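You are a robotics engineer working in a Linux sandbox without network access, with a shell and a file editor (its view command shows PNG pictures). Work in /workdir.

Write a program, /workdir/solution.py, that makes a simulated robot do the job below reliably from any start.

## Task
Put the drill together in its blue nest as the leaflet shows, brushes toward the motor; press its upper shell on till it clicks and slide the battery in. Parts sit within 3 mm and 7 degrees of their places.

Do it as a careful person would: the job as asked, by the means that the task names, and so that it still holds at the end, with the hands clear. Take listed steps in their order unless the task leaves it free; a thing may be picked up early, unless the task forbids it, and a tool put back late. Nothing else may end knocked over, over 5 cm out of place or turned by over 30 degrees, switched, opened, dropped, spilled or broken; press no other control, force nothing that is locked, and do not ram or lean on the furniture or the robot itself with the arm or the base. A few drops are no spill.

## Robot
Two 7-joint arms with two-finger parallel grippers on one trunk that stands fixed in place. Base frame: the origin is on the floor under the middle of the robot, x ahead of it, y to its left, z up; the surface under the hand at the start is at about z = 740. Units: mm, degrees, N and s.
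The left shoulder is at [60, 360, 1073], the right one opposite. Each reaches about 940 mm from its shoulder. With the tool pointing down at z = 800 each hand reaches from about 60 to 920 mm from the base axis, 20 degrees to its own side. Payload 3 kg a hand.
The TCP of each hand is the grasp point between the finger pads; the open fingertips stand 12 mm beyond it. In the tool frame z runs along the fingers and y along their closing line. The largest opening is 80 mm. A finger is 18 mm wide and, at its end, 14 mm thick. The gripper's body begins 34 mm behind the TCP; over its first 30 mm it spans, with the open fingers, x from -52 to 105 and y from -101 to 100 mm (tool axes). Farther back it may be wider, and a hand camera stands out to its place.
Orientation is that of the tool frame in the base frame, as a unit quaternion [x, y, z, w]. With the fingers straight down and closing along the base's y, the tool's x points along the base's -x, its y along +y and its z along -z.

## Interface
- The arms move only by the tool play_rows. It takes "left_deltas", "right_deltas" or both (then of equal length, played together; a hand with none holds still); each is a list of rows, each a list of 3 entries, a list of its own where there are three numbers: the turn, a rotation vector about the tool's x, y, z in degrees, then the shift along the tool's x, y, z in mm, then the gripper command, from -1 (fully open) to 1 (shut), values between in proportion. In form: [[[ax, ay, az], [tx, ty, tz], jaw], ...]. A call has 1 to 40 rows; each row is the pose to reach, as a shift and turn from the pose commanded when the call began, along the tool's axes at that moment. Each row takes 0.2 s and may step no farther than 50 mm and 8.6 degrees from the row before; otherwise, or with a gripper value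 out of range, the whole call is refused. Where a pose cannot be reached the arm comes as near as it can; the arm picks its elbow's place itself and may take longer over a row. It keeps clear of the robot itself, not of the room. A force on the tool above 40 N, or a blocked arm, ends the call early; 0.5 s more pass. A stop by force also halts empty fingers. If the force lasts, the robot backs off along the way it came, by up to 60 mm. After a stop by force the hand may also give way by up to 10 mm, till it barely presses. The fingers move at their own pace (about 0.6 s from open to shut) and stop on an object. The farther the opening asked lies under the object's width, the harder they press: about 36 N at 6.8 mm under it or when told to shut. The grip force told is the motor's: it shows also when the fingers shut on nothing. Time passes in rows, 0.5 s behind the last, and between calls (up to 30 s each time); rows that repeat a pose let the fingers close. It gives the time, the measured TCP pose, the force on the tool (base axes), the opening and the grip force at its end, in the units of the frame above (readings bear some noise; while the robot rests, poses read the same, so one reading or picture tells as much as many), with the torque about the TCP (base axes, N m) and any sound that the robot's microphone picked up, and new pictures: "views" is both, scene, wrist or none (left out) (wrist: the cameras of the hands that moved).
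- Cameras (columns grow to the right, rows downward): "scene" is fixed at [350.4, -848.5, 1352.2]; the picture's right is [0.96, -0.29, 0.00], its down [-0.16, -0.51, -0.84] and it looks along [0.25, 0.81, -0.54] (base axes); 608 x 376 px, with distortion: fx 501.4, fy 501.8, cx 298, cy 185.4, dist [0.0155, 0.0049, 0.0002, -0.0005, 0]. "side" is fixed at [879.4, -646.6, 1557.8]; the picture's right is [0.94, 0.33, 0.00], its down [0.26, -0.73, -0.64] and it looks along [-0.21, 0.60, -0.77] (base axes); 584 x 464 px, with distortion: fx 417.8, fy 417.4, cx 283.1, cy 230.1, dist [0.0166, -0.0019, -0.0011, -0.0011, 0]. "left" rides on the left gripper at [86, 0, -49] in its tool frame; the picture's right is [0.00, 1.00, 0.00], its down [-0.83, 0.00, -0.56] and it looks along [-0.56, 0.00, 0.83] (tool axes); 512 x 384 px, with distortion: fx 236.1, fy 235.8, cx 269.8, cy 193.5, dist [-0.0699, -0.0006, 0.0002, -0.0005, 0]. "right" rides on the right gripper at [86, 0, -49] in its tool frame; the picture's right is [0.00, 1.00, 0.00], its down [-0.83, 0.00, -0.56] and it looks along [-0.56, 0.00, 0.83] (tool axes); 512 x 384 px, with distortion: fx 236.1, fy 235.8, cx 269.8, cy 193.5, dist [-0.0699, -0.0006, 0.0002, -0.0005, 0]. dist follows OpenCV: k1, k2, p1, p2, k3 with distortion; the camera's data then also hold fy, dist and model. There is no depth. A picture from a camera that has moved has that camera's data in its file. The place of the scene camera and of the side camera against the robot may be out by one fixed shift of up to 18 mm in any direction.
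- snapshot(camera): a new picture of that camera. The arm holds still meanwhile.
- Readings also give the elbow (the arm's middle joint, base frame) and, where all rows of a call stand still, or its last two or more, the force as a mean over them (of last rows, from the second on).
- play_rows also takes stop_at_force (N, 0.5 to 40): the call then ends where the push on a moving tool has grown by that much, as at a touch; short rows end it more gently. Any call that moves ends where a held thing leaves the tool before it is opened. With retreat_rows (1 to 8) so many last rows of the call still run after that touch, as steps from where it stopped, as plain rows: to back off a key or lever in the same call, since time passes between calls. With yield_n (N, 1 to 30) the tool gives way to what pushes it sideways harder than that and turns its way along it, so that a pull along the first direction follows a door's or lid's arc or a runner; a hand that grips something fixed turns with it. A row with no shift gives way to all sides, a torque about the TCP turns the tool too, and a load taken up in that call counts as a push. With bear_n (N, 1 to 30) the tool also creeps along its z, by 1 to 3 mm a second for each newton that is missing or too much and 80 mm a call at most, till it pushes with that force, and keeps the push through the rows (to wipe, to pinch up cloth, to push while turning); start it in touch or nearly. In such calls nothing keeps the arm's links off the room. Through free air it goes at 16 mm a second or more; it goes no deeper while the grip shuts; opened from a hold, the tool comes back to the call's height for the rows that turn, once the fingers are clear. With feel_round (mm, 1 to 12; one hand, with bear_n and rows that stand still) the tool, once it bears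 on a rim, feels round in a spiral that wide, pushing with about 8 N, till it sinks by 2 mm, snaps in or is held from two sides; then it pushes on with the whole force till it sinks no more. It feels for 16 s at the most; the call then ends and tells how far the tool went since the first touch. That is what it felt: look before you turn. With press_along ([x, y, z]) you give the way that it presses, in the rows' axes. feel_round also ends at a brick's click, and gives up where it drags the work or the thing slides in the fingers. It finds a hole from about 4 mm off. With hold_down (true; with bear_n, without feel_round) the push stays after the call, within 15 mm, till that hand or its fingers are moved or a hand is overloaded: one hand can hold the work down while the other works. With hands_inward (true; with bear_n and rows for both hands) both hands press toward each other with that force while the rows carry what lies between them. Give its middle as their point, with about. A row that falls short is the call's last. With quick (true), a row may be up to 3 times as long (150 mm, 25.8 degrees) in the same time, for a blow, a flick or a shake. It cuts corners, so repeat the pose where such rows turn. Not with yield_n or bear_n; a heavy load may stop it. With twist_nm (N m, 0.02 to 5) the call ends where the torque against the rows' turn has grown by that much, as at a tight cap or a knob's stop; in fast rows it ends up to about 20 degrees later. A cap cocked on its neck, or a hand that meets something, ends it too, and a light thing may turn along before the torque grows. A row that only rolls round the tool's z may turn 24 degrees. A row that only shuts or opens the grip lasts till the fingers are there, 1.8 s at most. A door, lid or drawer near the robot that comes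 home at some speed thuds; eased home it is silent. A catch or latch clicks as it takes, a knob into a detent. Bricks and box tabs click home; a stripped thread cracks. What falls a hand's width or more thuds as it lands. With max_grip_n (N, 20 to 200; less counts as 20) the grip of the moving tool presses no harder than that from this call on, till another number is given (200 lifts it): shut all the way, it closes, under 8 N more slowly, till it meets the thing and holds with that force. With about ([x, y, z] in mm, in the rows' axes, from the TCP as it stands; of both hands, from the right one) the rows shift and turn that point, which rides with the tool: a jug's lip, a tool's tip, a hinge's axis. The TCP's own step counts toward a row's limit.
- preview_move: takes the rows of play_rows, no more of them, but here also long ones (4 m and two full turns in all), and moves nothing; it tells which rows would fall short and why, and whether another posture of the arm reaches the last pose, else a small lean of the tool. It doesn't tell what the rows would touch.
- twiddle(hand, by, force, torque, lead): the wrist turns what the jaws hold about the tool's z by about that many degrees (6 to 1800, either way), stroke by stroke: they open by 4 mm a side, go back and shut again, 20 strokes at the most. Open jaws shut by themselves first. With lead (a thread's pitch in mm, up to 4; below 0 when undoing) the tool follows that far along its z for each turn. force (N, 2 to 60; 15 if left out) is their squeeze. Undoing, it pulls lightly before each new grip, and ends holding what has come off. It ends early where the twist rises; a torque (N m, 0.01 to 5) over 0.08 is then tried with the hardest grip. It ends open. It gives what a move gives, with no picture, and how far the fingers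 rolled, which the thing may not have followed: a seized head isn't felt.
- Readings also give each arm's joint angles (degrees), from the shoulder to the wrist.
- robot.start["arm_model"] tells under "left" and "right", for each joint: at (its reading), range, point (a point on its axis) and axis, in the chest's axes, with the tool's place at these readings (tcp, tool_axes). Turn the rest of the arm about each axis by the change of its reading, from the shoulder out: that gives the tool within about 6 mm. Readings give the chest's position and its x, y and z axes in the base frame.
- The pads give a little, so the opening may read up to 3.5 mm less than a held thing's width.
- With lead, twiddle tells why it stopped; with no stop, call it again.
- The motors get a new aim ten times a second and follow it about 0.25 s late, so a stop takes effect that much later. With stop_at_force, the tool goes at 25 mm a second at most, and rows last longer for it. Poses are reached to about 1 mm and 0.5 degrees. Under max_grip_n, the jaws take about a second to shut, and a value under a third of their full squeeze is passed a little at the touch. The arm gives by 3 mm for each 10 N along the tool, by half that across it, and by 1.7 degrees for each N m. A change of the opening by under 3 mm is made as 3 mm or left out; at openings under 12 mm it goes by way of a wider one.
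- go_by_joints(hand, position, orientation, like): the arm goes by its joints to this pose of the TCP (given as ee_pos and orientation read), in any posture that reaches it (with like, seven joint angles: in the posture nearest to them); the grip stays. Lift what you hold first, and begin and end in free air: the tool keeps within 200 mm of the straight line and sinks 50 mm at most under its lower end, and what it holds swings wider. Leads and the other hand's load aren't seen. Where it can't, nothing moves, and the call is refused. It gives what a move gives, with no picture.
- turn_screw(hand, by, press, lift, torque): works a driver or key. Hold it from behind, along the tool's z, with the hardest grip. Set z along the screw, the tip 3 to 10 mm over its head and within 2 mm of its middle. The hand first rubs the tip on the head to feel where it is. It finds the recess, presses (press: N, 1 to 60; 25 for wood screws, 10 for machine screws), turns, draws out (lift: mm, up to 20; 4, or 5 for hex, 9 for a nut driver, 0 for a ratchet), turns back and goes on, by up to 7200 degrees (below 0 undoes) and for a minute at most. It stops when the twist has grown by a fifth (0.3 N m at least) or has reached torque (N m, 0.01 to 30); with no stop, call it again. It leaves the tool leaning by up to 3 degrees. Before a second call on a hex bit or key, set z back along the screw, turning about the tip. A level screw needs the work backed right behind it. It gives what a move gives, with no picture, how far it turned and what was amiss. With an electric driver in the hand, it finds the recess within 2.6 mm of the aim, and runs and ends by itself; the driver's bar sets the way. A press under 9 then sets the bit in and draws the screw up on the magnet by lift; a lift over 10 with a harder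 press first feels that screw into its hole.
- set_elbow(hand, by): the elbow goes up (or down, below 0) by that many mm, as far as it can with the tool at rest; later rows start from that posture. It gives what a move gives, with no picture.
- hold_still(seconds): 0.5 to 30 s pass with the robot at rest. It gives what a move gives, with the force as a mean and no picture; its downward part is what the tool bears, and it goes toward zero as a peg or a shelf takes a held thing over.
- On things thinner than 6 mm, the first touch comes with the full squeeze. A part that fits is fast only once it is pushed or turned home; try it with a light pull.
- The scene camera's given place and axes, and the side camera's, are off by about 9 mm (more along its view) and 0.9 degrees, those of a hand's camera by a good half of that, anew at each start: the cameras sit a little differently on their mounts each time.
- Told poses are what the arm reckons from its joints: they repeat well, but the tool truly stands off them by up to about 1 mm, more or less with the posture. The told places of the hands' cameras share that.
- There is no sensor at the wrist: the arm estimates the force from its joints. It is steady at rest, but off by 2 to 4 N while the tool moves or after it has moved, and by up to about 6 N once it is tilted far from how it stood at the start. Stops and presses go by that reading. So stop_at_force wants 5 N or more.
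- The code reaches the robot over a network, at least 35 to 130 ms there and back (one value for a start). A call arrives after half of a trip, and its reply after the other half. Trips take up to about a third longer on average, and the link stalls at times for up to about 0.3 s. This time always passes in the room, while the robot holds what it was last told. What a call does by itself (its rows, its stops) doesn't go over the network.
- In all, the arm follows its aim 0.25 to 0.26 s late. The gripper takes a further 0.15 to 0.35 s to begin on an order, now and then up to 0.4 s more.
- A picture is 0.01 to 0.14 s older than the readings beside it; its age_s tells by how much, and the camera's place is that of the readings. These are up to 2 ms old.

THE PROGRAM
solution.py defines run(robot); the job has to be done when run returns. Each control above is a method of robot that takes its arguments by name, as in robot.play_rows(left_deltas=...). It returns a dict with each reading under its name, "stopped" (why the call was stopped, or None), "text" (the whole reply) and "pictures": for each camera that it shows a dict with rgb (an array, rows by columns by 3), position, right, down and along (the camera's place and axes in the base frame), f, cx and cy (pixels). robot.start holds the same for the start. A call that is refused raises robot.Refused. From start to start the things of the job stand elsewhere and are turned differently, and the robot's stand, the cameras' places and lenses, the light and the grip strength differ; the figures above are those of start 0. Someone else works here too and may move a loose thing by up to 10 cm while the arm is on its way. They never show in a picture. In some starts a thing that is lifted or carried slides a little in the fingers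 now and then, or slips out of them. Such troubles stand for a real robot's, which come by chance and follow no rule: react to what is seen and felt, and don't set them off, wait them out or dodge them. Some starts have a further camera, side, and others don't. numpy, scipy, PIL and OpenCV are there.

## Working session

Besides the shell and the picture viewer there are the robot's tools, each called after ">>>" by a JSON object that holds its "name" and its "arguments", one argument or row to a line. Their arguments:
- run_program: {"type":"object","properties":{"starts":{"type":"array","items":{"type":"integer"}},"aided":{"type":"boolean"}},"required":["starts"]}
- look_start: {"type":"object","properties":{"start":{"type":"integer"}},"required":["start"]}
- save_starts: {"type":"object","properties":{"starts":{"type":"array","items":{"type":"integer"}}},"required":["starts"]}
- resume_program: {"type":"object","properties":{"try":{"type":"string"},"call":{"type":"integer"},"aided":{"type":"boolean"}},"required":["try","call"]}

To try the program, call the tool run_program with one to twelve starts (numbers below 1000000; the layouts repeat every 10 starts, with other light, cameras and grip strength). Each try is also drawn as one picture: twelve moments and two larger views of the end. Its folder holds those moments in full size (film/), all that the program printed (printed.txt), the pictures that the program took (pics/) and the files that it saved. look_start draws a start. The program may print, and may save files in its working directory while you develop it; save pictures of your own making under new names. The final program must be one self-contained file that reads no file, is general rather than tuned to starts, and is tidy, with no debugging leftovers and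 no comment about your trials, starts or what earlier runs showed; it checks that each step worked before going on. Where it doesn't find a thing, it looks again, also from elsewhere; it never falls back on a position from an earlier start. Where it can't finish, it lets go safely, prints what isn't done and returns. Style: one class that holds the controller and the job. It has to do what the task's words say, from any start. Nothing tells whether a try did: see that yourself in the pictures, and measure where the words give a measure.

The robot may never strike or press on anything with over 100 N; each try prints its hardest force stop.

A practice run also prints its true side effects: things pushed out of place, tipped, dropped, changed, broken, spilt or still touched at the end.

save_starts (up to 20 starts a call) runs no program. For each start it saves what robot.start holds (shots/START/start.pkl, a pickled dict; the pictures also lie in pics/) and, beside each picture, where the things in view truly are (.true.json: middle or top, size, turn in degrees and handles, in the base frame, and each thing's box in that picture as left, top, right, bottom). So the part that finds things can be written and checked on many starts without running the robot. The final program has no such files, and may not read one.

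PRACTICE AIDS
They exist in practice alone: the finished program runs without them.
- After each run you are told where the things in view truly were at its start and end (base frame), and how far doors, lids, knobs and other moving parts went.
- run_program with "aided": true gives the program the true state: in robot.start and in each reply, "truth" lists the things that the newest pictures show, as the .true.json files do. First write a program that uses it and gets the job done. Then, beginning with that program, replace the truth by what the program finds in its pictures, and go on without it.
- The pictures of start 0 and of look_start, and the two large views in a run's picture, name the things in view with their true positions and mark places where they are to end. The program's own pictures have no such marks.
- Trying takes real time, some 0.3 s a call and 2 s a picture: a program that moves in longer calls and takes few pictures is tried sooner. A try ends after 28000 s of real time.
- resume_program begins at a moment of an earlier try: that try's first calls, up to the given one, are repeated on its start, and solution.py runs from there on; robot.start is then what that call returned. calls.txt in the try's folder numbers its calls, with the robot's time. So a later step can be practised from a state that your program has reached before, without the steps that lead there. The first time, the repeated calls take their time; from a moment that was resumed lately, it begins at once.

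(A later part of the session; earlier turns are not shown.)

View /workdir/pics/m.png

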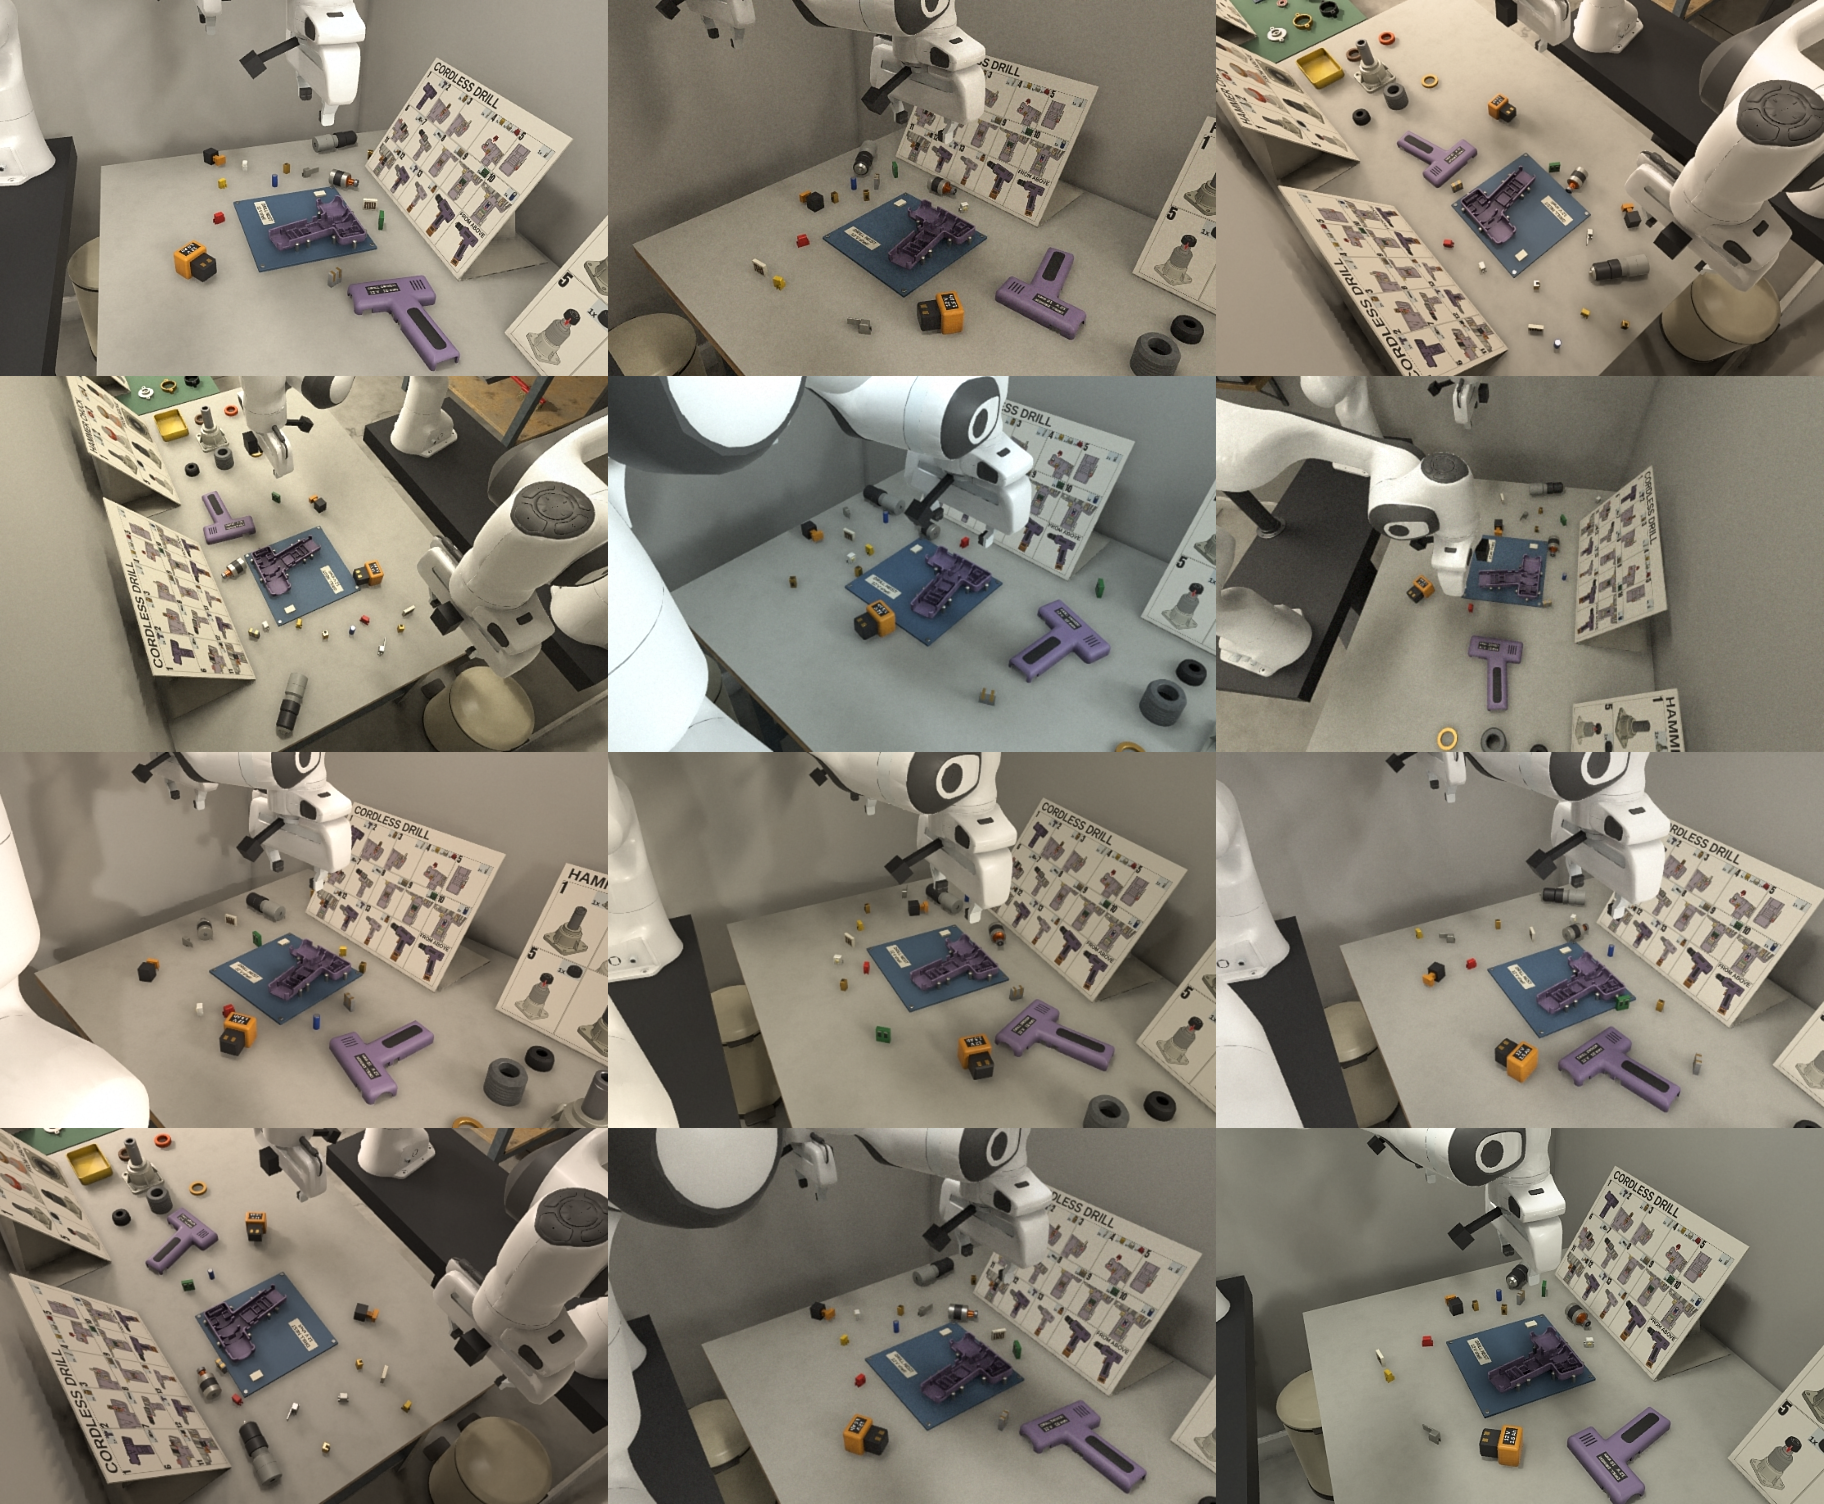

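>>> {"name": "look_start", "arguments": {
  "start": 3
}}

```text
time: 0.0
left_ee_pos: [531.7, 305.8, 1056.1]
left_orientation: [-0.001, 1.0, 0.0, 0.0]
left_ft_force: [0.0, 0.0, 0.0]
left_torque: [0.0, 0.0, 0.0]
left_finger_gap: 80.1
left_grasp_force: 0.1
left_joint angles: [1.2, -11.5, 5.2, 133.8, 1.2, 57.7, 5.6]
left_elbow: [77.1, 352.1, 1398.9]
right_ee_pos: [620.5, -234.6, 987.7]
right_orientation: [0.0, 1.0, 0.0, 0.0]
right_ft_force: [0.0, 0.0, 0.0]
right_torque: [0.0, 0.0, 0.0]
right_finger_gap: 80.1
right_grasp_force: 0.0
right_joint angles: [8.0, 9.8, 4.7, 119.0, -1.0, 51.3, 13.3]
right_elbow: [193.1, -334.1, 1369.8]
chest position: [-0.0, -0.0, 1072.8]
chest axes: [[1.0, 0.0004, 0.0], [-0.0004, 1.0, 0.0], [0.0, 0.0, 1.0]]
pictures: runs/002_start3/pics/000_scene.png, runs/002_start3/pics/000_right.png, runs/002_start3/pics/000_left.png, runs/002_start3/pics/000_side.png
```

View /workdir/runs/002_start3/pics/000_right.png

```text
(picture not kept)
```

```bash
cd /workdir; ls -R runs; python3 -c "
import mujoco; print(mujoco.__version__)"
```

```text
runs:
002_start3

runs/002_start3:
pics

runs/002_start3/pics:
000_left.json
000_left.png
000_right.json
000_right.png
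000_scene.json
000_scene.png
000_side.json
000_side.png
3.10.0
```

```bash
mkdir -p /workdir/dev; cd /workdir; cat > dev/cam.py <<'E'
import numpy as np, cv2, json
def load(p):
    c=json.load(open(p.replace('.png','.json')))
    for k in ('position','right','down','along','dist'): c[k]=np.array(c[k],float)
    c['rgb']=cv2.imread(p)[:,:,::-1].copy()
    return c
def K(c): return np.array([[c['f'],0,c['cx']],[0,c['fy'],c['cy']],[0,0,1]])
def Rm(c): return np.array([c['right'],c['down'],c['along']])
def ray(c,uv):
    n=cv2.undistortPoints(np.array(uv,float).reshape(-1,1,2),K(c),c['dist']).reshape(-1,2)
    d=np.c_[n,np.ones(len(n))]@Rm(c)
    return d/np.linalg.norm(d,axis=1)[:,None]
def onz(c,uv,z):
    d=ray(c,uv); t=(z-c['position'][2])/d[:,2]
    return c['position']+d*t[:,None]
def proj(c,P):
    P=np.asarray(P,float); q=(P.reshape(-1,3)-c['position'])@Rm(c).T
    x=q[:,0]/q[:,2]; y=q[:,1]/q[:,2]; k1,k2,p1,p2,k3=c['dist']; r=x*x+y*y
    s=1+k1*r+k2*r*r+k3*r**3
    u=x*s+2*p1*x*y+p2*(r+2*x*x); v=y*s+p1*(r+2*y*y)+2*p2*x*y
    return np.stack([u*c['f']+c['cx'],v*c['fy']+c['cy']],-1).reshape(P.shape[:-1]+(2,))
def tri(obs):
    A=np.zeros((3,3));b=np.zeros(3)
    for c,uv in obs:
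        d=ray(c,[uv])[0]; M=np.eye(3)-np.outer(d,d); A+=M; b+=M@c['position']
    return np.linalg.solve(A,b)
E
python3 -c "
import sys; sys.path.insert(0,'dev')
from cam import *
s=load('shots/0/pics/000_scene.png'); d=load('shots/0/pics/000_side.png')
print(onz(s,[(462,279),(366,162),(540,258)],740))
print(onz(d,[(325,343),(391,196)],740))
print(tri([(s,(573,138)),(d,(440,315))]),tri([(s,(437,59)),(d,(464,150))]))
print('plate',onz(s,[(234,202),(259,272),(379,254),(335,187)],746))
print('table',onz(s,[(102,166),(97,370),(380,125)],740))
"
```

```text
[[ 819.2007509  -305.06989113  740.        ]
 [ 824.99755678  125.94696951  740.        ]
 [ 988.05338945 -297.96549982  740.        ]]
[[ 837.41455293 -267.60013274  740.        ]
 [ 890.45277837  201.31190625  740.        ]]
[1005.16252926 -269.76502565  971.13263686] [1011.07523453  167.93975412  963.23403943]
plate [[ 480.47514281   40.59719841  746.        ]
 [ 480.86701024 -189.39347306  746.        ]
 [ 704.89073176 -207.13719965  746.        ]
 [ 708.37907639   32.82921466  746.        ]]
table [[ 206.7175336   295.52703332  740.        ]
 [ 212.44382763 -314.89609171  740.        ]
 [ 946.83043974  307.06104709  740.        ]]
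```

```bash
cd /workdir; cat > dev/base.py <<'E'
import numpy as np, cv2, pickle, time
from scipy.spatial.transform import Rotation as Rot
DOWN=np.diag([-1.,1.,-1.])
def rz(a): return Rot.from_euler('z',a,degrees=True).as_matrix()
def ry(a): return Rot.from_euler('y',a,degrees=True).as_matrix()
def rx(a): return Rot.from_euler('x',a,degrees=True).as_matrix()
class B:
    def __init__(s,robot):
        s.r=robot; s.last=robot.start; s.jaw={'left':-1,'right':-1}; s.log=[]
    def pose(s,h):
        return np.array(s.last[h+'_ee_pos'],float),Rot.from_quat(s.last[h+'_orientation']).as_matrix()
    def move(s,h,p,R,jaw=None,step=40,astep=8,hold=1,**kw):
        p0,R0=s.pose(h)
        if jaw is not None: s.jaw[h]=jaw
        d=R0.T@(np.array(p,float)-p0); w=Rot.from_matrix(R0.T@R).as_rotvec(degrees=True)
        n=int(max(1,np.ceil(np.linalg.norm(d)/step),np.ceil(np.linalg.norm(w)/astep)))
        rows=[[(w*i/n).tolist(),(d*i/n).tolist(),s.jaw[h]] for i in range(1,n+1)]
        rows+=[rows[-1]]*hold
        s.last=s.r.play_rows(**{h+'_deltas':rows},**kw)
        p1,R1=s.pose(h)
        print(h,'to',np.round(p,1),'err',np.round(p1-p,1),np.round(Rot.from_matrix(R1@R.T).as_rotvec(degrees=True),2),s.last['stopped'],'t',s.last['time'])
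        return s.last
    def shot(s,h,tag):
        o=s.r.snapshot(camera=h)
        s.log.append((tag,h,o)); return o
    def save(s,n='log.pkl'): pickle.dump(s.log,open(n,'wb'))
E
cat dev/base.py > solution.py; cat >> solution.py <<'E'
def run(robot):
    b=B(robot)
    bot=np.array([835,0,740.]); top=np.array([1005,0,965.]); u=(top-bot)/np.linalg.norm(top-bot)
    n=np.array([-u[2],0,u[0]])
    R=ry(-19)@DOWN
    def at(h,y,s,d):
        c=bot+u*s+n*d+[0,y,0]
        b.move(h,c-R@np.array([86,0,-49.]),R,hold=2)
        o=b.shot(h,'leaf')
    at('right',-150,170,230)
    print(b.log[-1][2].keys(), b.log[-1][2]['text'])
    for s,ys in ((220,(-220,-140,-60)),(150,(-60,-140,-220)),(80,(-220,-140,-60))):
        for y in ys: at('right',y,s,135)
    b.move('right',[600,-300,1000],DOWN)
    at('left',30,170,230)
    for s,ys in ((220,(100,20)),(150,(20,100)),(80,(100,20))):
        for y in ys: at('left',y,s,135)
    b.move('left',[600,300,1000],DOWN)
    b.save()
E
```

```text
(no output)
```

>>> {"name": "run_program", "arguments": {
  "starts": [0],
  "aided": true
}}

```text
start 0: the program ran to its end; ended at 31 s after 36 calls; force stops 0; side effects: none; picture: runs/003_start0/film.png
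truly, at the start (base frame, mm): gear unit with chuck middle [822.0, 246.0, 760.0], turned -173.0 degrees; drill motor middle [768.0, 60.0, 758.0], turned -46.0 degrees; brass brush holder middle [658.0, 156.0, 752.0], turned 26.0 degrees; brass brush holder middle [881.0, 162.0, 752.0], turned 150.0 degrees; dust filter middle [786.0, -42.0, 753.0], turned 67.0 degrees; red speed slide middle [469.0, 2.0, 751.0], turned -161.0 degrees; white work light middle [567.0, 199.0, 751.0], turned 72.0 degrees; yellow reversing lever middle [499.0, 133.0, 751.0], turned 116.0 degrees; belt clip middle [710.0, 128.0, 751.0], turned -167.0 degrees; trigger switch middle [501.0, 246.0, 756.0], turned 122.0 degrees; blue capacitor middle [615.0, 105.0, 755.0], turned -46.0 degrees; green control board middle [781.0, -105.0, 756.0], turned 65.0 degrees; grey terminal block middle [629.0, -236.0, 755.0], turned 25.0 degrees; drill battery middle [404.0, -141.0, 764.0], turned -146.0 degrees; upper drill shell middle [702.0, -358.0, 752.0], turned -6.0 degrees; lower drill shell middle [637.0, -84.0, 758.0], turned -90.0 degrees
truly, at the end (base frame, mm): gear unit with chuck middle [822.0, 246.0, 760.0], turned -173.0 degrees; drill motor middle [768.0, 60.0, 758.0], turned -46.0 degrees; brass brush holder middle [658.0, 156.0, 752.0], turned 26.0 degrees; brass brush holder middle [881.0, 162.0, 752.0], turned 150.0 degrees; dust filter middle [786.0, -42.0, 753.0], turned 67.0 degrees; red speed slide middle [469.0, 2.0, 751.0], turned -161.0 degrees; white work light middle [567.0, 199.0, 751.0], turned 72.0 degrees; yellow reversing lever middle [499.0, 133.0, 751.0], turned 116.0 degrees; belt clip middle [710.0, 128.0, 751.0], turned -167.0 degrees; trigger switch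 middle [501.0, 246.0, 756.0], turned 122.0 degrees; blue capacitor middle [615.0, 105.0, 755.0], turned -46.0 degrees; green control board middle [781.0, -105.0, 756.0], turned 65.0 degrees; grey terminal block middle [629.0, -236.0, 755.0], turned 25.0 degrees; drill battery middle [404.0, -141.0, 764.0], turned -146.0 degrees; upper drill shell middle [702.0, -358.0, 752.0], turned -6.0 degrees; lower drill shell middle [637.0, -84.0, 758.0], turned -90.0 degrees
right to [ 851.2 -150.   996. ] err [-0.4 -0.2  0.7] [0.09 0.11 0.13] None t 2.6
dict_keys(['stopped', 'text', 'taken', 'truth', 'pictures']) taken
right to [ 957.2 -220.   978.6] err [-50.2  32.3   7.6] [-0.06 -0.11 -0.36] None t 4.0
right to [ 957.2 -140.   978.6] err [-50.3 -47.2   8.1] [-0.06 -0.23 -0.36] None t 4.9
right to [957.2 -60.  978.6] err [ -50.5 -124.2    8.3] [-0.06 -0.34 -0.36] None t 5.8
right to [915.  -60.  922.7] err [  -9.9 -114.    57.9] [-0.04 -0.23  0.23] None t 6.8
right to [ 915.  -140.   922.7] err [-10.2 -28.9  48.5] [-0.04 -0.34  0.23] None t 7.8
right to [ 915.  -220.   922.7] err [ 0.2 -0.6 -0.7] [ 0.04 -0.   -0.23] None t 9.2
right to [ 872.8 -220.   866.9] err [-0.7  0.6  1. ] [-0.08 -0.   -0.25] None t 10.7
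right to [ 872.8 -140.   866.9] err [-0.4  0.2 -0.7] [-0.15 -0.    0.21] None t 12.2
right to [872.8 -60.  866.9] err [-0.9 -1.   0.4] [0.34 0.11 0.06] None t 13.9
right to [ 600 -300 1000] err [0.2 0.5 0.4] [ 0.11 -0.11  0.  ] None t 17.2
left to [851.2  30.  996. ] err [-0.6 -0.1  0. ] [0.09 0.11 0.13] None t 20.6
left to [957.2 100.  978.6] err [-103.2  -66.4   16.1] [0.08 0.11 0.25] None t 21.6
left to [957.2  20.  978.6] err [-103.1   13.6   16.4] [ 0.08 -0.    0.25] None t 22.5
left to [915.   20.  922.7] err [-60.1  13.4  70.2] [ 0.06 -0.   -0.34] None t 23.4
left to [915.  100.  922.7] err [-56.  -60.6  63.1] [-0.06 -0.11 -0.36] None t 24.2
left to [872.8 100.  866.9] err [-0.1 -0.4 -0.5] [-0.02 -0.    0.11] None t 26.1
left to [872.8  20.  866.9] err [-1.3 40.1 -0.5] [ 0.11 -0.11  0.02] None t 27.3
left to [ 600  300 1000] err [-0.7 -0.1  0.3] [-0.11  0.11  0.  ] None t 30.7
```

```bash
cd /workdir; ls runs/003_start0 runs/003_start0/pics; cat runs/003_start0/calls.txt | head -20; python3 -c "
import pickle
L=pickle.load(open('runs/003_start0/log.pkl','rb'))
print(L[0][2]['taken'], L[0][2]['truth'])
"
```

```text
runs/003_start0:
calls.txt
film
film.png
log.pkl
pics
printed.txt
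solution.py

runs/003_start0/pics:
000_left.json
000_left.png
000_right.json
000_right.png
000_scene.json
000_scene.png
000_side.json
000_side.png
002_right.json
002_right.png
004_right.json
004_right.png
006_right.json
006_right.png
009_right.json
009_right.png
011_right.json
011_right.png
013_right.json
013_right.png
015_right.json
015_right.png
017_right.json
017_right.png
020_right.json
020_right.png
022_right.json
022_right.png
026_left.json
026_left.png
028_left.json
028_left.png
031_left.json
031_left.png
033_left.json
033_left.png
035_left.json
035_left.png
037_left.json
037_left.png
039_left.json
039_left.png
1 2.6 s play_rows
2 2.6 s snapshot
3 4.0 s play_rows
4 4.1 s snapshot
5 4.9 s play_rows
6 5.0 s snapshot
7 5.8 s play_rows
8 5.8 s snapshot
9 6.8 s play_rows
10 6.9 s snapshot
11 7.8 s play_rows
12 7.8 s snapshot
13 9.2 s play_rows
14 9.3 s snapshot
15 10.7 s play_rows
16 10.8 s snapshot
17 12.2 s play_rows
18 12.2 s snapshot
19 13.9 s play_rows
20 14.0 s snapshot
 [{'name': 'gear unit with chuck', 'centre': [822.0, 246.0, 760.0], 'size': [124.0, 41.0, 41.0], 'yaw': -173.0, 'tilt': 0, 'foot_top_z': [740.0, 781.0]}, {'name': 'drill motor', 'centre': [768.0, 60.0, 758.0], 'size': [67.0, 36.0, 36.0], 'yaw': -46.0, 'tilt': 0, 'foot_top_z': [740.0, 776.0]}, {'name': 'brass brush holder', 'centre': [658.0, 156.0, 752.0], 'size': [12.0, 13.0, 24.0], 'yaw': 26.0, 'tilt': 0, 'foot_top_z': [740.0, 764.0]}, {'name': 'brass brush holder', 'centre': [881.0, 162.0, 752.0], 'size': [12.0, 13.0, 24.0], 'yaw': 150.0, 'tilt': 0, 'foot_top_z': [740.0, 764.0]}, {'name': 'dust filter', 'centre': [786.0, -42.0, 753.0], 'size': [7.0, 30.0, 26.0], 'yaw': 67.0, 'tilt': 0, 'foot_top_z': [740.0, 766.0]}, {'name': 'red speed slide', 'centre': [469.0, 2.0, 751.0], 'size': [23.0, 11.0,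 21.0], 'yaw': -161.0, 'tilt': 0, 'foot_top_z': [740.0, 761.0]}, {'name': 'white work light', 'centre': [567.0, 199.0, 751.0], 'size': [21.0, 11.0, 21.0], 'yaw': 72.0, 'tilt': 0, 'foot_top_z': [740.0, 761.0]}, {'name': 'yellow reversing lever', 'centre': [499.0, 133.0, 751.0], 'size': [15.0, 16.0, 21.0], 'yaw': 116.0, 'tilt': 0, 'foot_top_z': [740.0, 761.0]}, {'name': 'belt clip', 'centre': [710.0, 128.0, 751.0], 'size': [40.0, 12.0, 21.0], 'yaw': -167.0, 'tilt': 0, 'foot_top_z': [740.0, 761.0]}, {'name': 'trigger switch', 'centre': [501.0, 246.0, 756.0], 'size': [51.0, 26.0, 32.0], 'yaw': 122.0, 'tilt': 0, 'foot_top_z': [740.0, 772.0]}, {'name': 'blue capacitor', 'centre': [615.0, 105.0, 755.0], 'size': [13.0, 13.0, 30.0], 'yaw': -46.0, 'tilt': 0, 'foot_top_z': [740.0, 770.0]}, {'name': 'green control board', 'centre': [781.0, -105.0, 756.0], 'size': [26.0, 8.0, 32.0], 'yaw': 65.0, 'tilt': 0, 'foot_top_z': [740.0, 772.0]}, {'name': 'grey terminal block', 'centre': [629.0, -236.0, 755.0], 'size': [26.0, 9.0, 30.0], 'yaw': 25.0, 'tilt': 0, 'foot_top_z': [740.0, 770.0]}, {'name': 'drill battery', 'centre': [404.0, -141.0, 764.0], 'size': [50.0, 67.0, 48.0], 'yaw': -146.0, 'tilt': 0, 'foot_top_z': [740.0, 788.0]}, {'name': 'upper drill shell', 'centre': [702.0, -358.0, 752.0], 'size': [142.0, 180.0, 24.0], 'yaw': -6.0, 'tilt': 0, 'foot_top_z': [740.0, 764.0]}, {'name': 'cordless drill leaflet', 'centre': [942.0, -86.0, 873.0], 'size': [420.0, 193.0, 265.0], 'yaw': -91.0, 'tilt': 0, 'foot_top_z': [740.0, 1005.0]}]
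```

View /workdir/runs/003_start0/film.png

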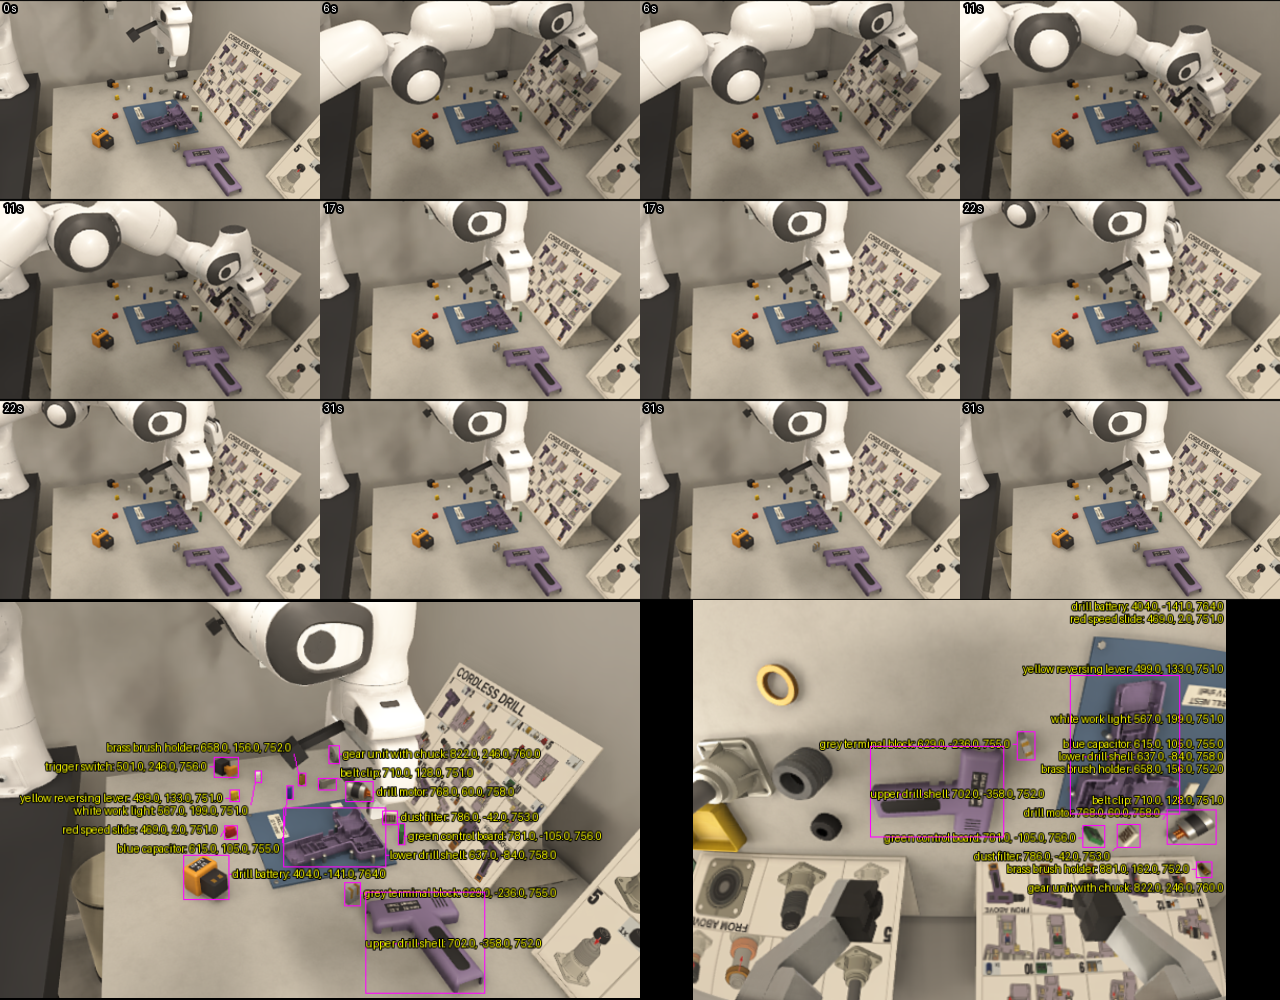

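```bash
cd /workdir; cat > dev/leaf.py <<'E'
import sys,pickle; sys.path.insert(0,'dev')
from cam import *
L=pickle.load(open(sys.argv[1],'rb'))
ims=[]
for i,(tag,h,o) in enumerate(L):
    c=o['pictures'][h]
    im=cv2.resize(c['rgb'][::-1,::-1,::-1],None,fx=3,fy=3,interpolation=cv2.INTER_CUBIC)
    cv2.imwrite(f'pics/leaf{i}.png',im)
E
python3 dev/leaf.py runs/003_start0/log.pkl
```

```text
(no output)
```

View /workdir/pics/leaf0.png

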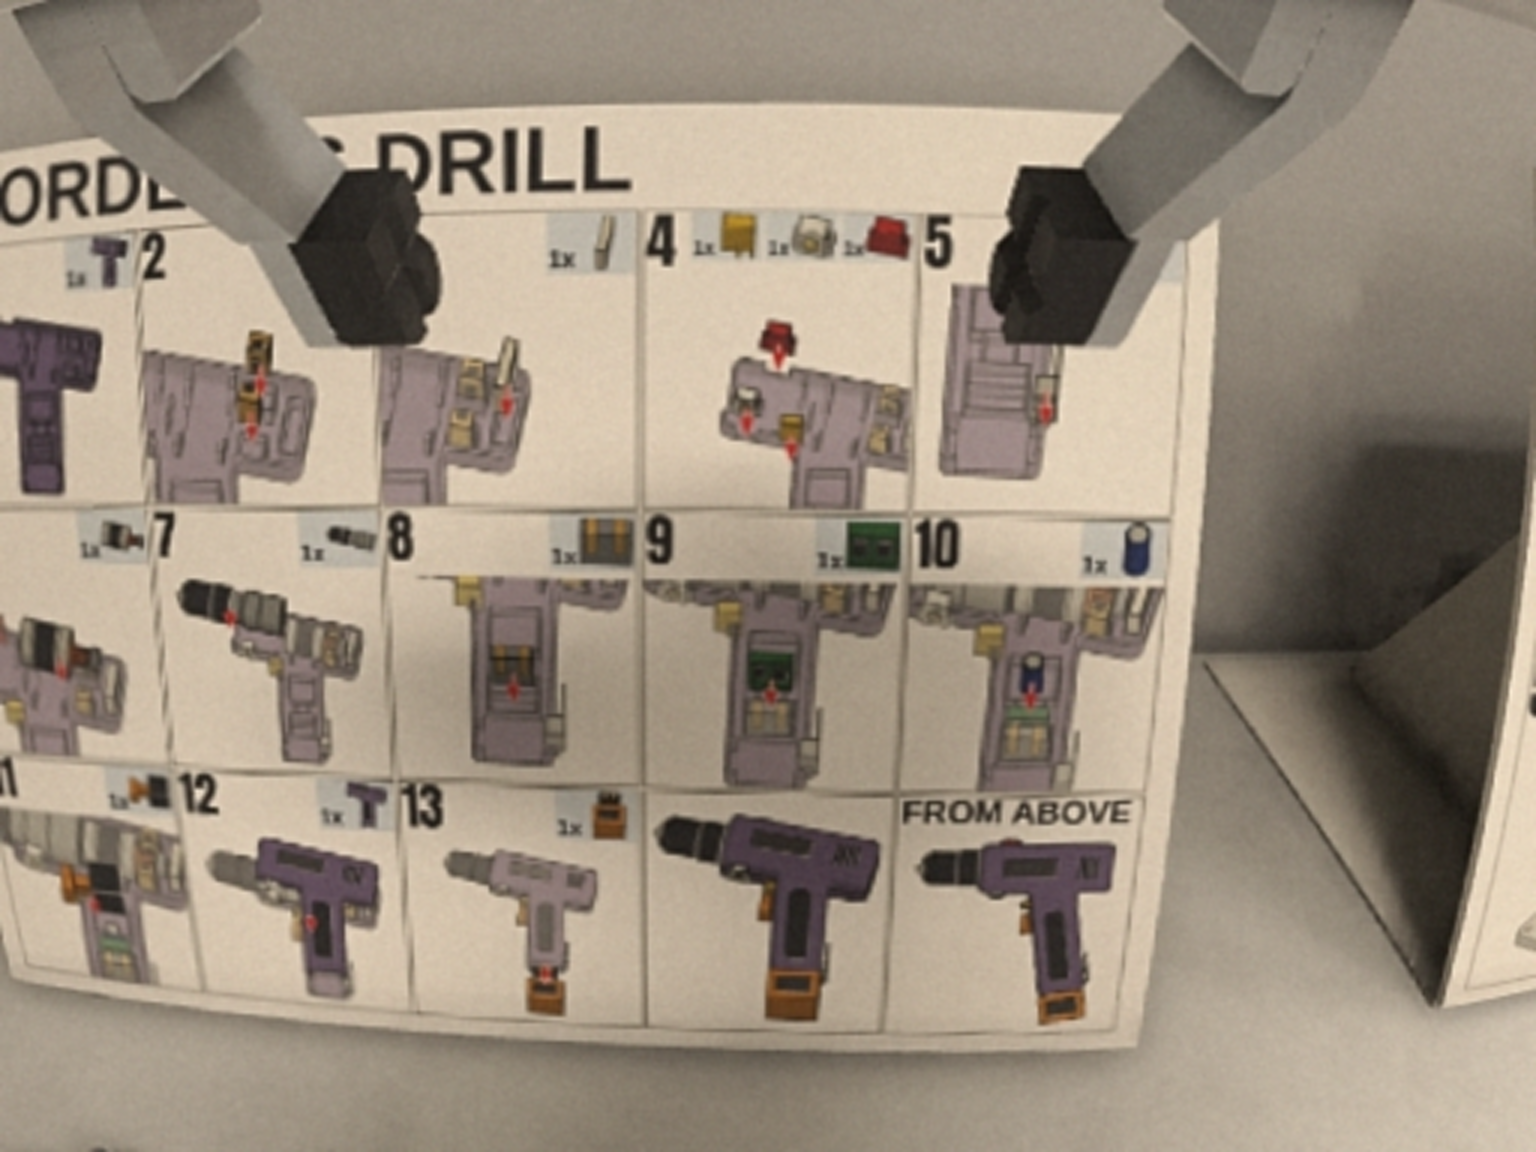

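View /workdir/pics/leaf8.png

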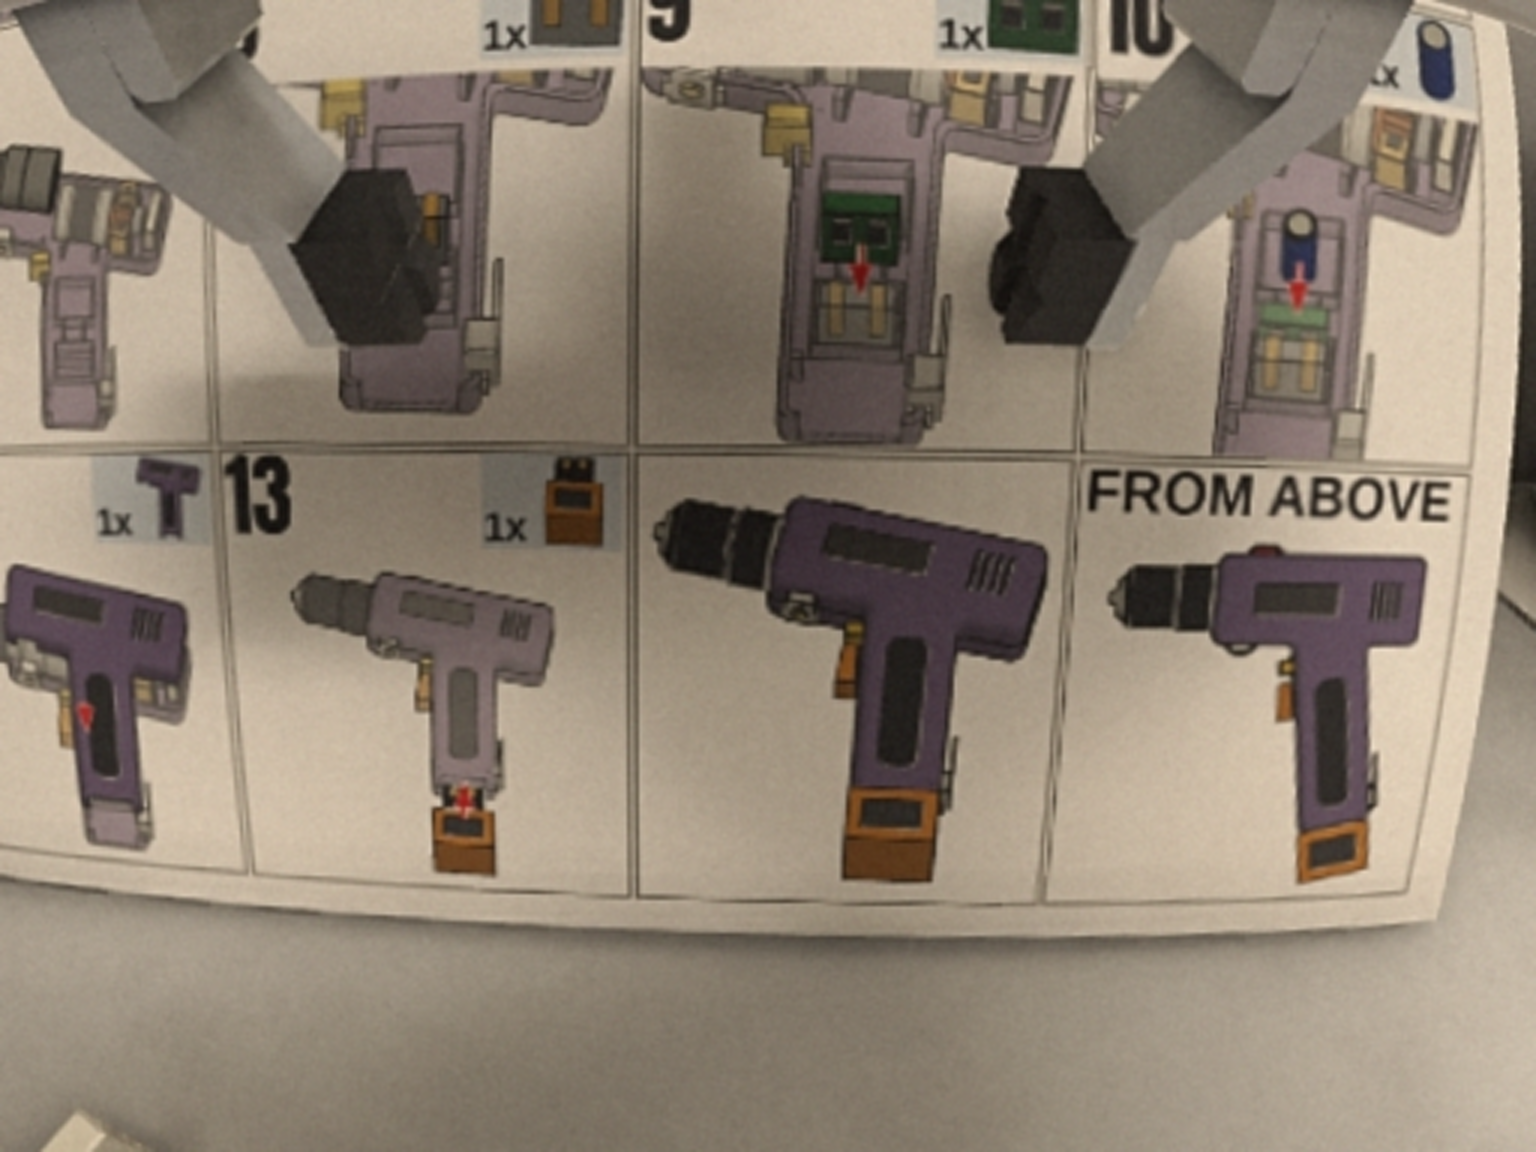

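```bash
cd /workdir; cat dev/base.py > solution.py; cat >> solution.py <<'E'
def run(robot):
    b=B(robot)
    bot=np.array([845,0,740.]); top=np.array([1038,0,1005.]); u=(top-bot)/np.linalg.norm(top-bot)
    n=np.array([-u[2],0,u[0]])
    R=ry(-45)@DOWN
    def at(h,y,s,d=32):
        # the point (y,s) of the leaflet lies in the upper middle of the picture
        c=bot+u*(s+55)+n*d+[0,y,0]
        b.move(h,c,R,hold=2)
        o=b.shot(h,'leaf')
    b.move('left',[450,400,1050],DOWN)
    at('right',-200,150,150)
    for s,ys in ((235,(-240,-165,-85,-5)),(145,(-5,-85,-165,-240))):
        for y in ys: at('right',y,s)
    b.move('right',[600,-400,1000],DOWN)
    at('left',70,150,150)
    for s,ys in ((235,(75,-5)),(145,(-5,75)),(55,(75,-5))):
        for y in ys: at('left',y,s)
    b.move('left',[500,400,1000],DOWN)
    b.save()
E
```

```text
(no output)
```

>>> {"name": "run_program", "arguments": {
  "starts": [0],
  "aided": true
}}

```text
start 0: the program ran to its end; ended at 37 s after 35 calls; force stops 0; side effects: none; picture: runs/004_start0/film.png
truly, at the start (base frame, mm): gear unit with chuck middle [822.0, 246.0, 760.0], turned -173.0 degrees; drill motor middle [768.0, 60.0, 758.0], turned -46.0 degrees; brass brush holder middle [658.0, 156.0, 752.0], turned 26.0 degrees; brass brush holder middle [881.0, 162.0, 752.0], turned 150.0 degrees; dust filter middle [786.0, -42.0, 753.0], turned 67.0 degrees; red speed slide middle [469.0, 2.0, 751.0], turned -161.0 degrees; white work light middle [567.0, 199.0, 751.0], turned 72.0 degrees; yellow reversing lever middle [499.0, 133.0, 751.0], turned 116.0 degrees; belt clip middle [710.0, 128.0, 751.0], turned -167.0 degrees; trigger switch middle [501.0, 246.0, 756.0], turned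 122.0 degrees; blue capacitor middle [615.0, 105.0, 755.0], turned -46.0 degrees; green control board middle [781.0, -105.0, 756.0], turned 65.0 degrees; grey terminal block middle [629.0, -236.0, 755.0], turned 25.0 degrees; drill battery middle [404.0, -141.0, 764.0], turned -146.0 degrees; upper drill shell middle [702.0, -358.0, 752.0], turned -6.0 degrees; lower drill shell middle [637.0, -84.0, 758.0], turned -90.0 degrees
truly, at the end (base frame, mm): gear unit with chuck middle [822.0, 246.0, 760.0], turned -173.0 degrees; drill motor middle [768.0, 60.0, 758.0], turned -46.0 degrees; brass brush holder middle [658.0, 156.0, 752.0], turned 26.0 degrees; brass brush holder middle [881.0, 162.0, 752.0], turned 150.0 degrees; dust filter middle [786.0, -42.0, 753.0], turned 67.0 degrees; red speed slide middle [469.0, 2.0, 751.0], turned -161.0 degrees; white work light middle [567.0, 199.0, 751.0], turned 72.0 degrees; yellow reversing lever middle [499.0, 133.0, 751.0], turned 116.0 degrees; belt clip middle [710.0, 128.0, 751.0], turned -167.0 degrees; trigger switch middle [501.0, 246.0, 756.0], turned 122.0 degrees; blue capacitor middle [615.0, 105.0, 755.0], turned -46.0 degrees; green control board middle [781.0, -105.0, 756.0], turned 65.0 degrees; grey terminal block middle [629.0, -236.0, 755.0], turned 25.0 degrees; drill battery middle [404.0, -141.0, 764.0], turned -146.0 degrees; upper drill shell middle [702.0, -358.0, 752.0], turned -6.0 degrees; grey grip sleeve middle [666.0, -530.0, 765.0], turned -90.0 degrees
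left to [ 450  400 1050] err [-0.2  0.2  0. ] [-0.11 -0.11  0.11] None t 2.0
right to [ 844.4 -200.   994. ] err [ 0.1 -1.2 -0. ] [ 0.24  0.08 -0.27] None t 4.3
right to [ 989.9 -240.   993.3] err [-11.    2.3   1.1] [-0.41 -0.03  0.08] None t 6.2
right to [ 989.9 -165.   993.3] err [-11.4 -69.3  -0.1] [-0.3  -0.18  0.12] None t 7.2
right to [989.9 -85.  993.3] err [ -12.2 -143.8    0.3] [-0.36 -0.03 -0.03] None t 8.2
right to [989.9  -5.  993.3] err [ -12.5 -220.8    0.5] [-0.36 -0.18 -0.03] None t 9.1
right to [936.9  -5.  920.5] err [  22.  -138.8   46.2] [-0.15 -0.13  0.06] None t 11.1
right to [936.9 -85.  920.5] err [0.  0.6 0.8] [ 0.26  0.08 -0.02] None t 12.5
right to [ 936.9 -165.   920.5] err [ 0.4 -0.5 -0.7] [0.11 0.08 0.04] None t 15.3
right to [ 936.9 -240.   920.5] err [0.1 0.8 1.1] [0.11 0.08 0.04] None t 17.6
right to [ 600 -400 1000] err [-0.4  0.5 -1.2] [-0.23 -0.34  0.23] None t 20.4
left to [844.4  70.  994. ] err [-0.7 -0.1 -1.2] [-0.19  0.08  0.17] None t 24.2
left to [989.9  75.  993.3] err [-53.4  -1.7   0.2] [ 0.15  0.23 -0.06] None t 25.9
left to [989.9  -5.  993.3] err [-53.2  78.1   0.2] [ 0.04  0.23 -0.11] None t 27.1
left to [936.9  -5.  920.5] err [-1.3 74.2 69. ] [ 0.15  0.23 -0.06] None t 27.9
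left to [936.9  75.  920.5] err [-1.4  0.  -1. ] [ 0.   -0.28  0.  ] None t 29.6
left to [883.9  75.  847.8] err [ 1.2 -0.1  0.6] [-0.06 -0.03 -0.15] None t 31.3
left to [883.9  -5.  847.8] err [ 0.6 -0.8  0.5] [0.11 0.33 0.04] None t 32.8
left to [ 500  400 1000] err [-1.2 -0.1 -2.8] [-0.34 -0.46 -0.11] None t 36.8
```

```bash
cd /workdir; cat > dev/leaf.py <<'E'
import sys,pickle; sys.path.insert(0,'dev')
from cam import *
L=pickle.load(open('runs/004_start0/log.pkl','rb'))+pickle.load(open('runs/003_start0/log.pkl','rb'))
bot=np.array([845,0,740.]); top=np.array([1038,0,1005.]); u=(top-bot)/np.linalg.norm(top-bot)
cells=[]
for r,s in enumerate((240,148,56)):
  for k,y in enumerate((75,-5,-86,-167,-247)):
    g=np.mgrid[50:-50:-1/7,-47:47:1/7]
    P=bot+u*(s+g[0])[...,None]+np.array([0,1,0])*(y-g[1])[...,None]
    best=[]
    for i,(tag,h,o) in enumerate(L):
        c=o['pictures'][h]
        uv=proj(c,P[::50,::50])
        if uv[...,0].min()<-20 or uv[...,0].max()>532 or uv[...,1].min()<-30 or uv[...,1].max()>300: continue
        if ((P[0,0]-c['position'])@c['along'])<0: continue
        m=np.zeros((384,512),np.uint8); m[262:,:190]=1; m[262:,358:]=1
        bad=m[np.clip(uv[...,1].astype(int),0,383),np.clip(uv[...,0].astype(int),0,511)].mean()
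        best.append((np.ptp(uv[...,0])*np.ptp(uv[...,1])*(1-8*bad),i))
    i=max(best)[1]; c=L[i][2]['pictures'][L[i][1]]
    uv=proj(c,P).astype(np.float32)
    cells.append(cv2.remap(c['rgb'][:,:,::-1],uv[...,0],uv[...,1],cv2.INTER_CUBIC)); print(r,k,i,max(best)[0]**.5)
cv2.imwrite('pics/l1.png',np.vstack([np.hstack(cells[1:3]),np.hstack(cells[3:5])]))
cv2.imwrite('pics/l2.png',np.vstack([np.hstack(cells[5:8]),np.hstack(cells[8:11])]))
E
python3 dev/leaf.py
```

```text
0 0 11 148.80467215748493
0 1 10 148.80334436306808
0 2 9 91.32686490028075
0 3 2 206.57026507400377
0 4 1 213.46266814853496
1 0 13 240.50490991656756
1 1 9 114.59245682773263
1 2 6 242.70596626680853
1 3 7 244.59266020411278
1 4 8 242.86786695788584
2 0 14 248.70106761740487
2 1 15 245.78845429626801
2 2 25 152.29002047405305
2 3 24 153.13388354792846
2 4 23 151.82504144955502
```

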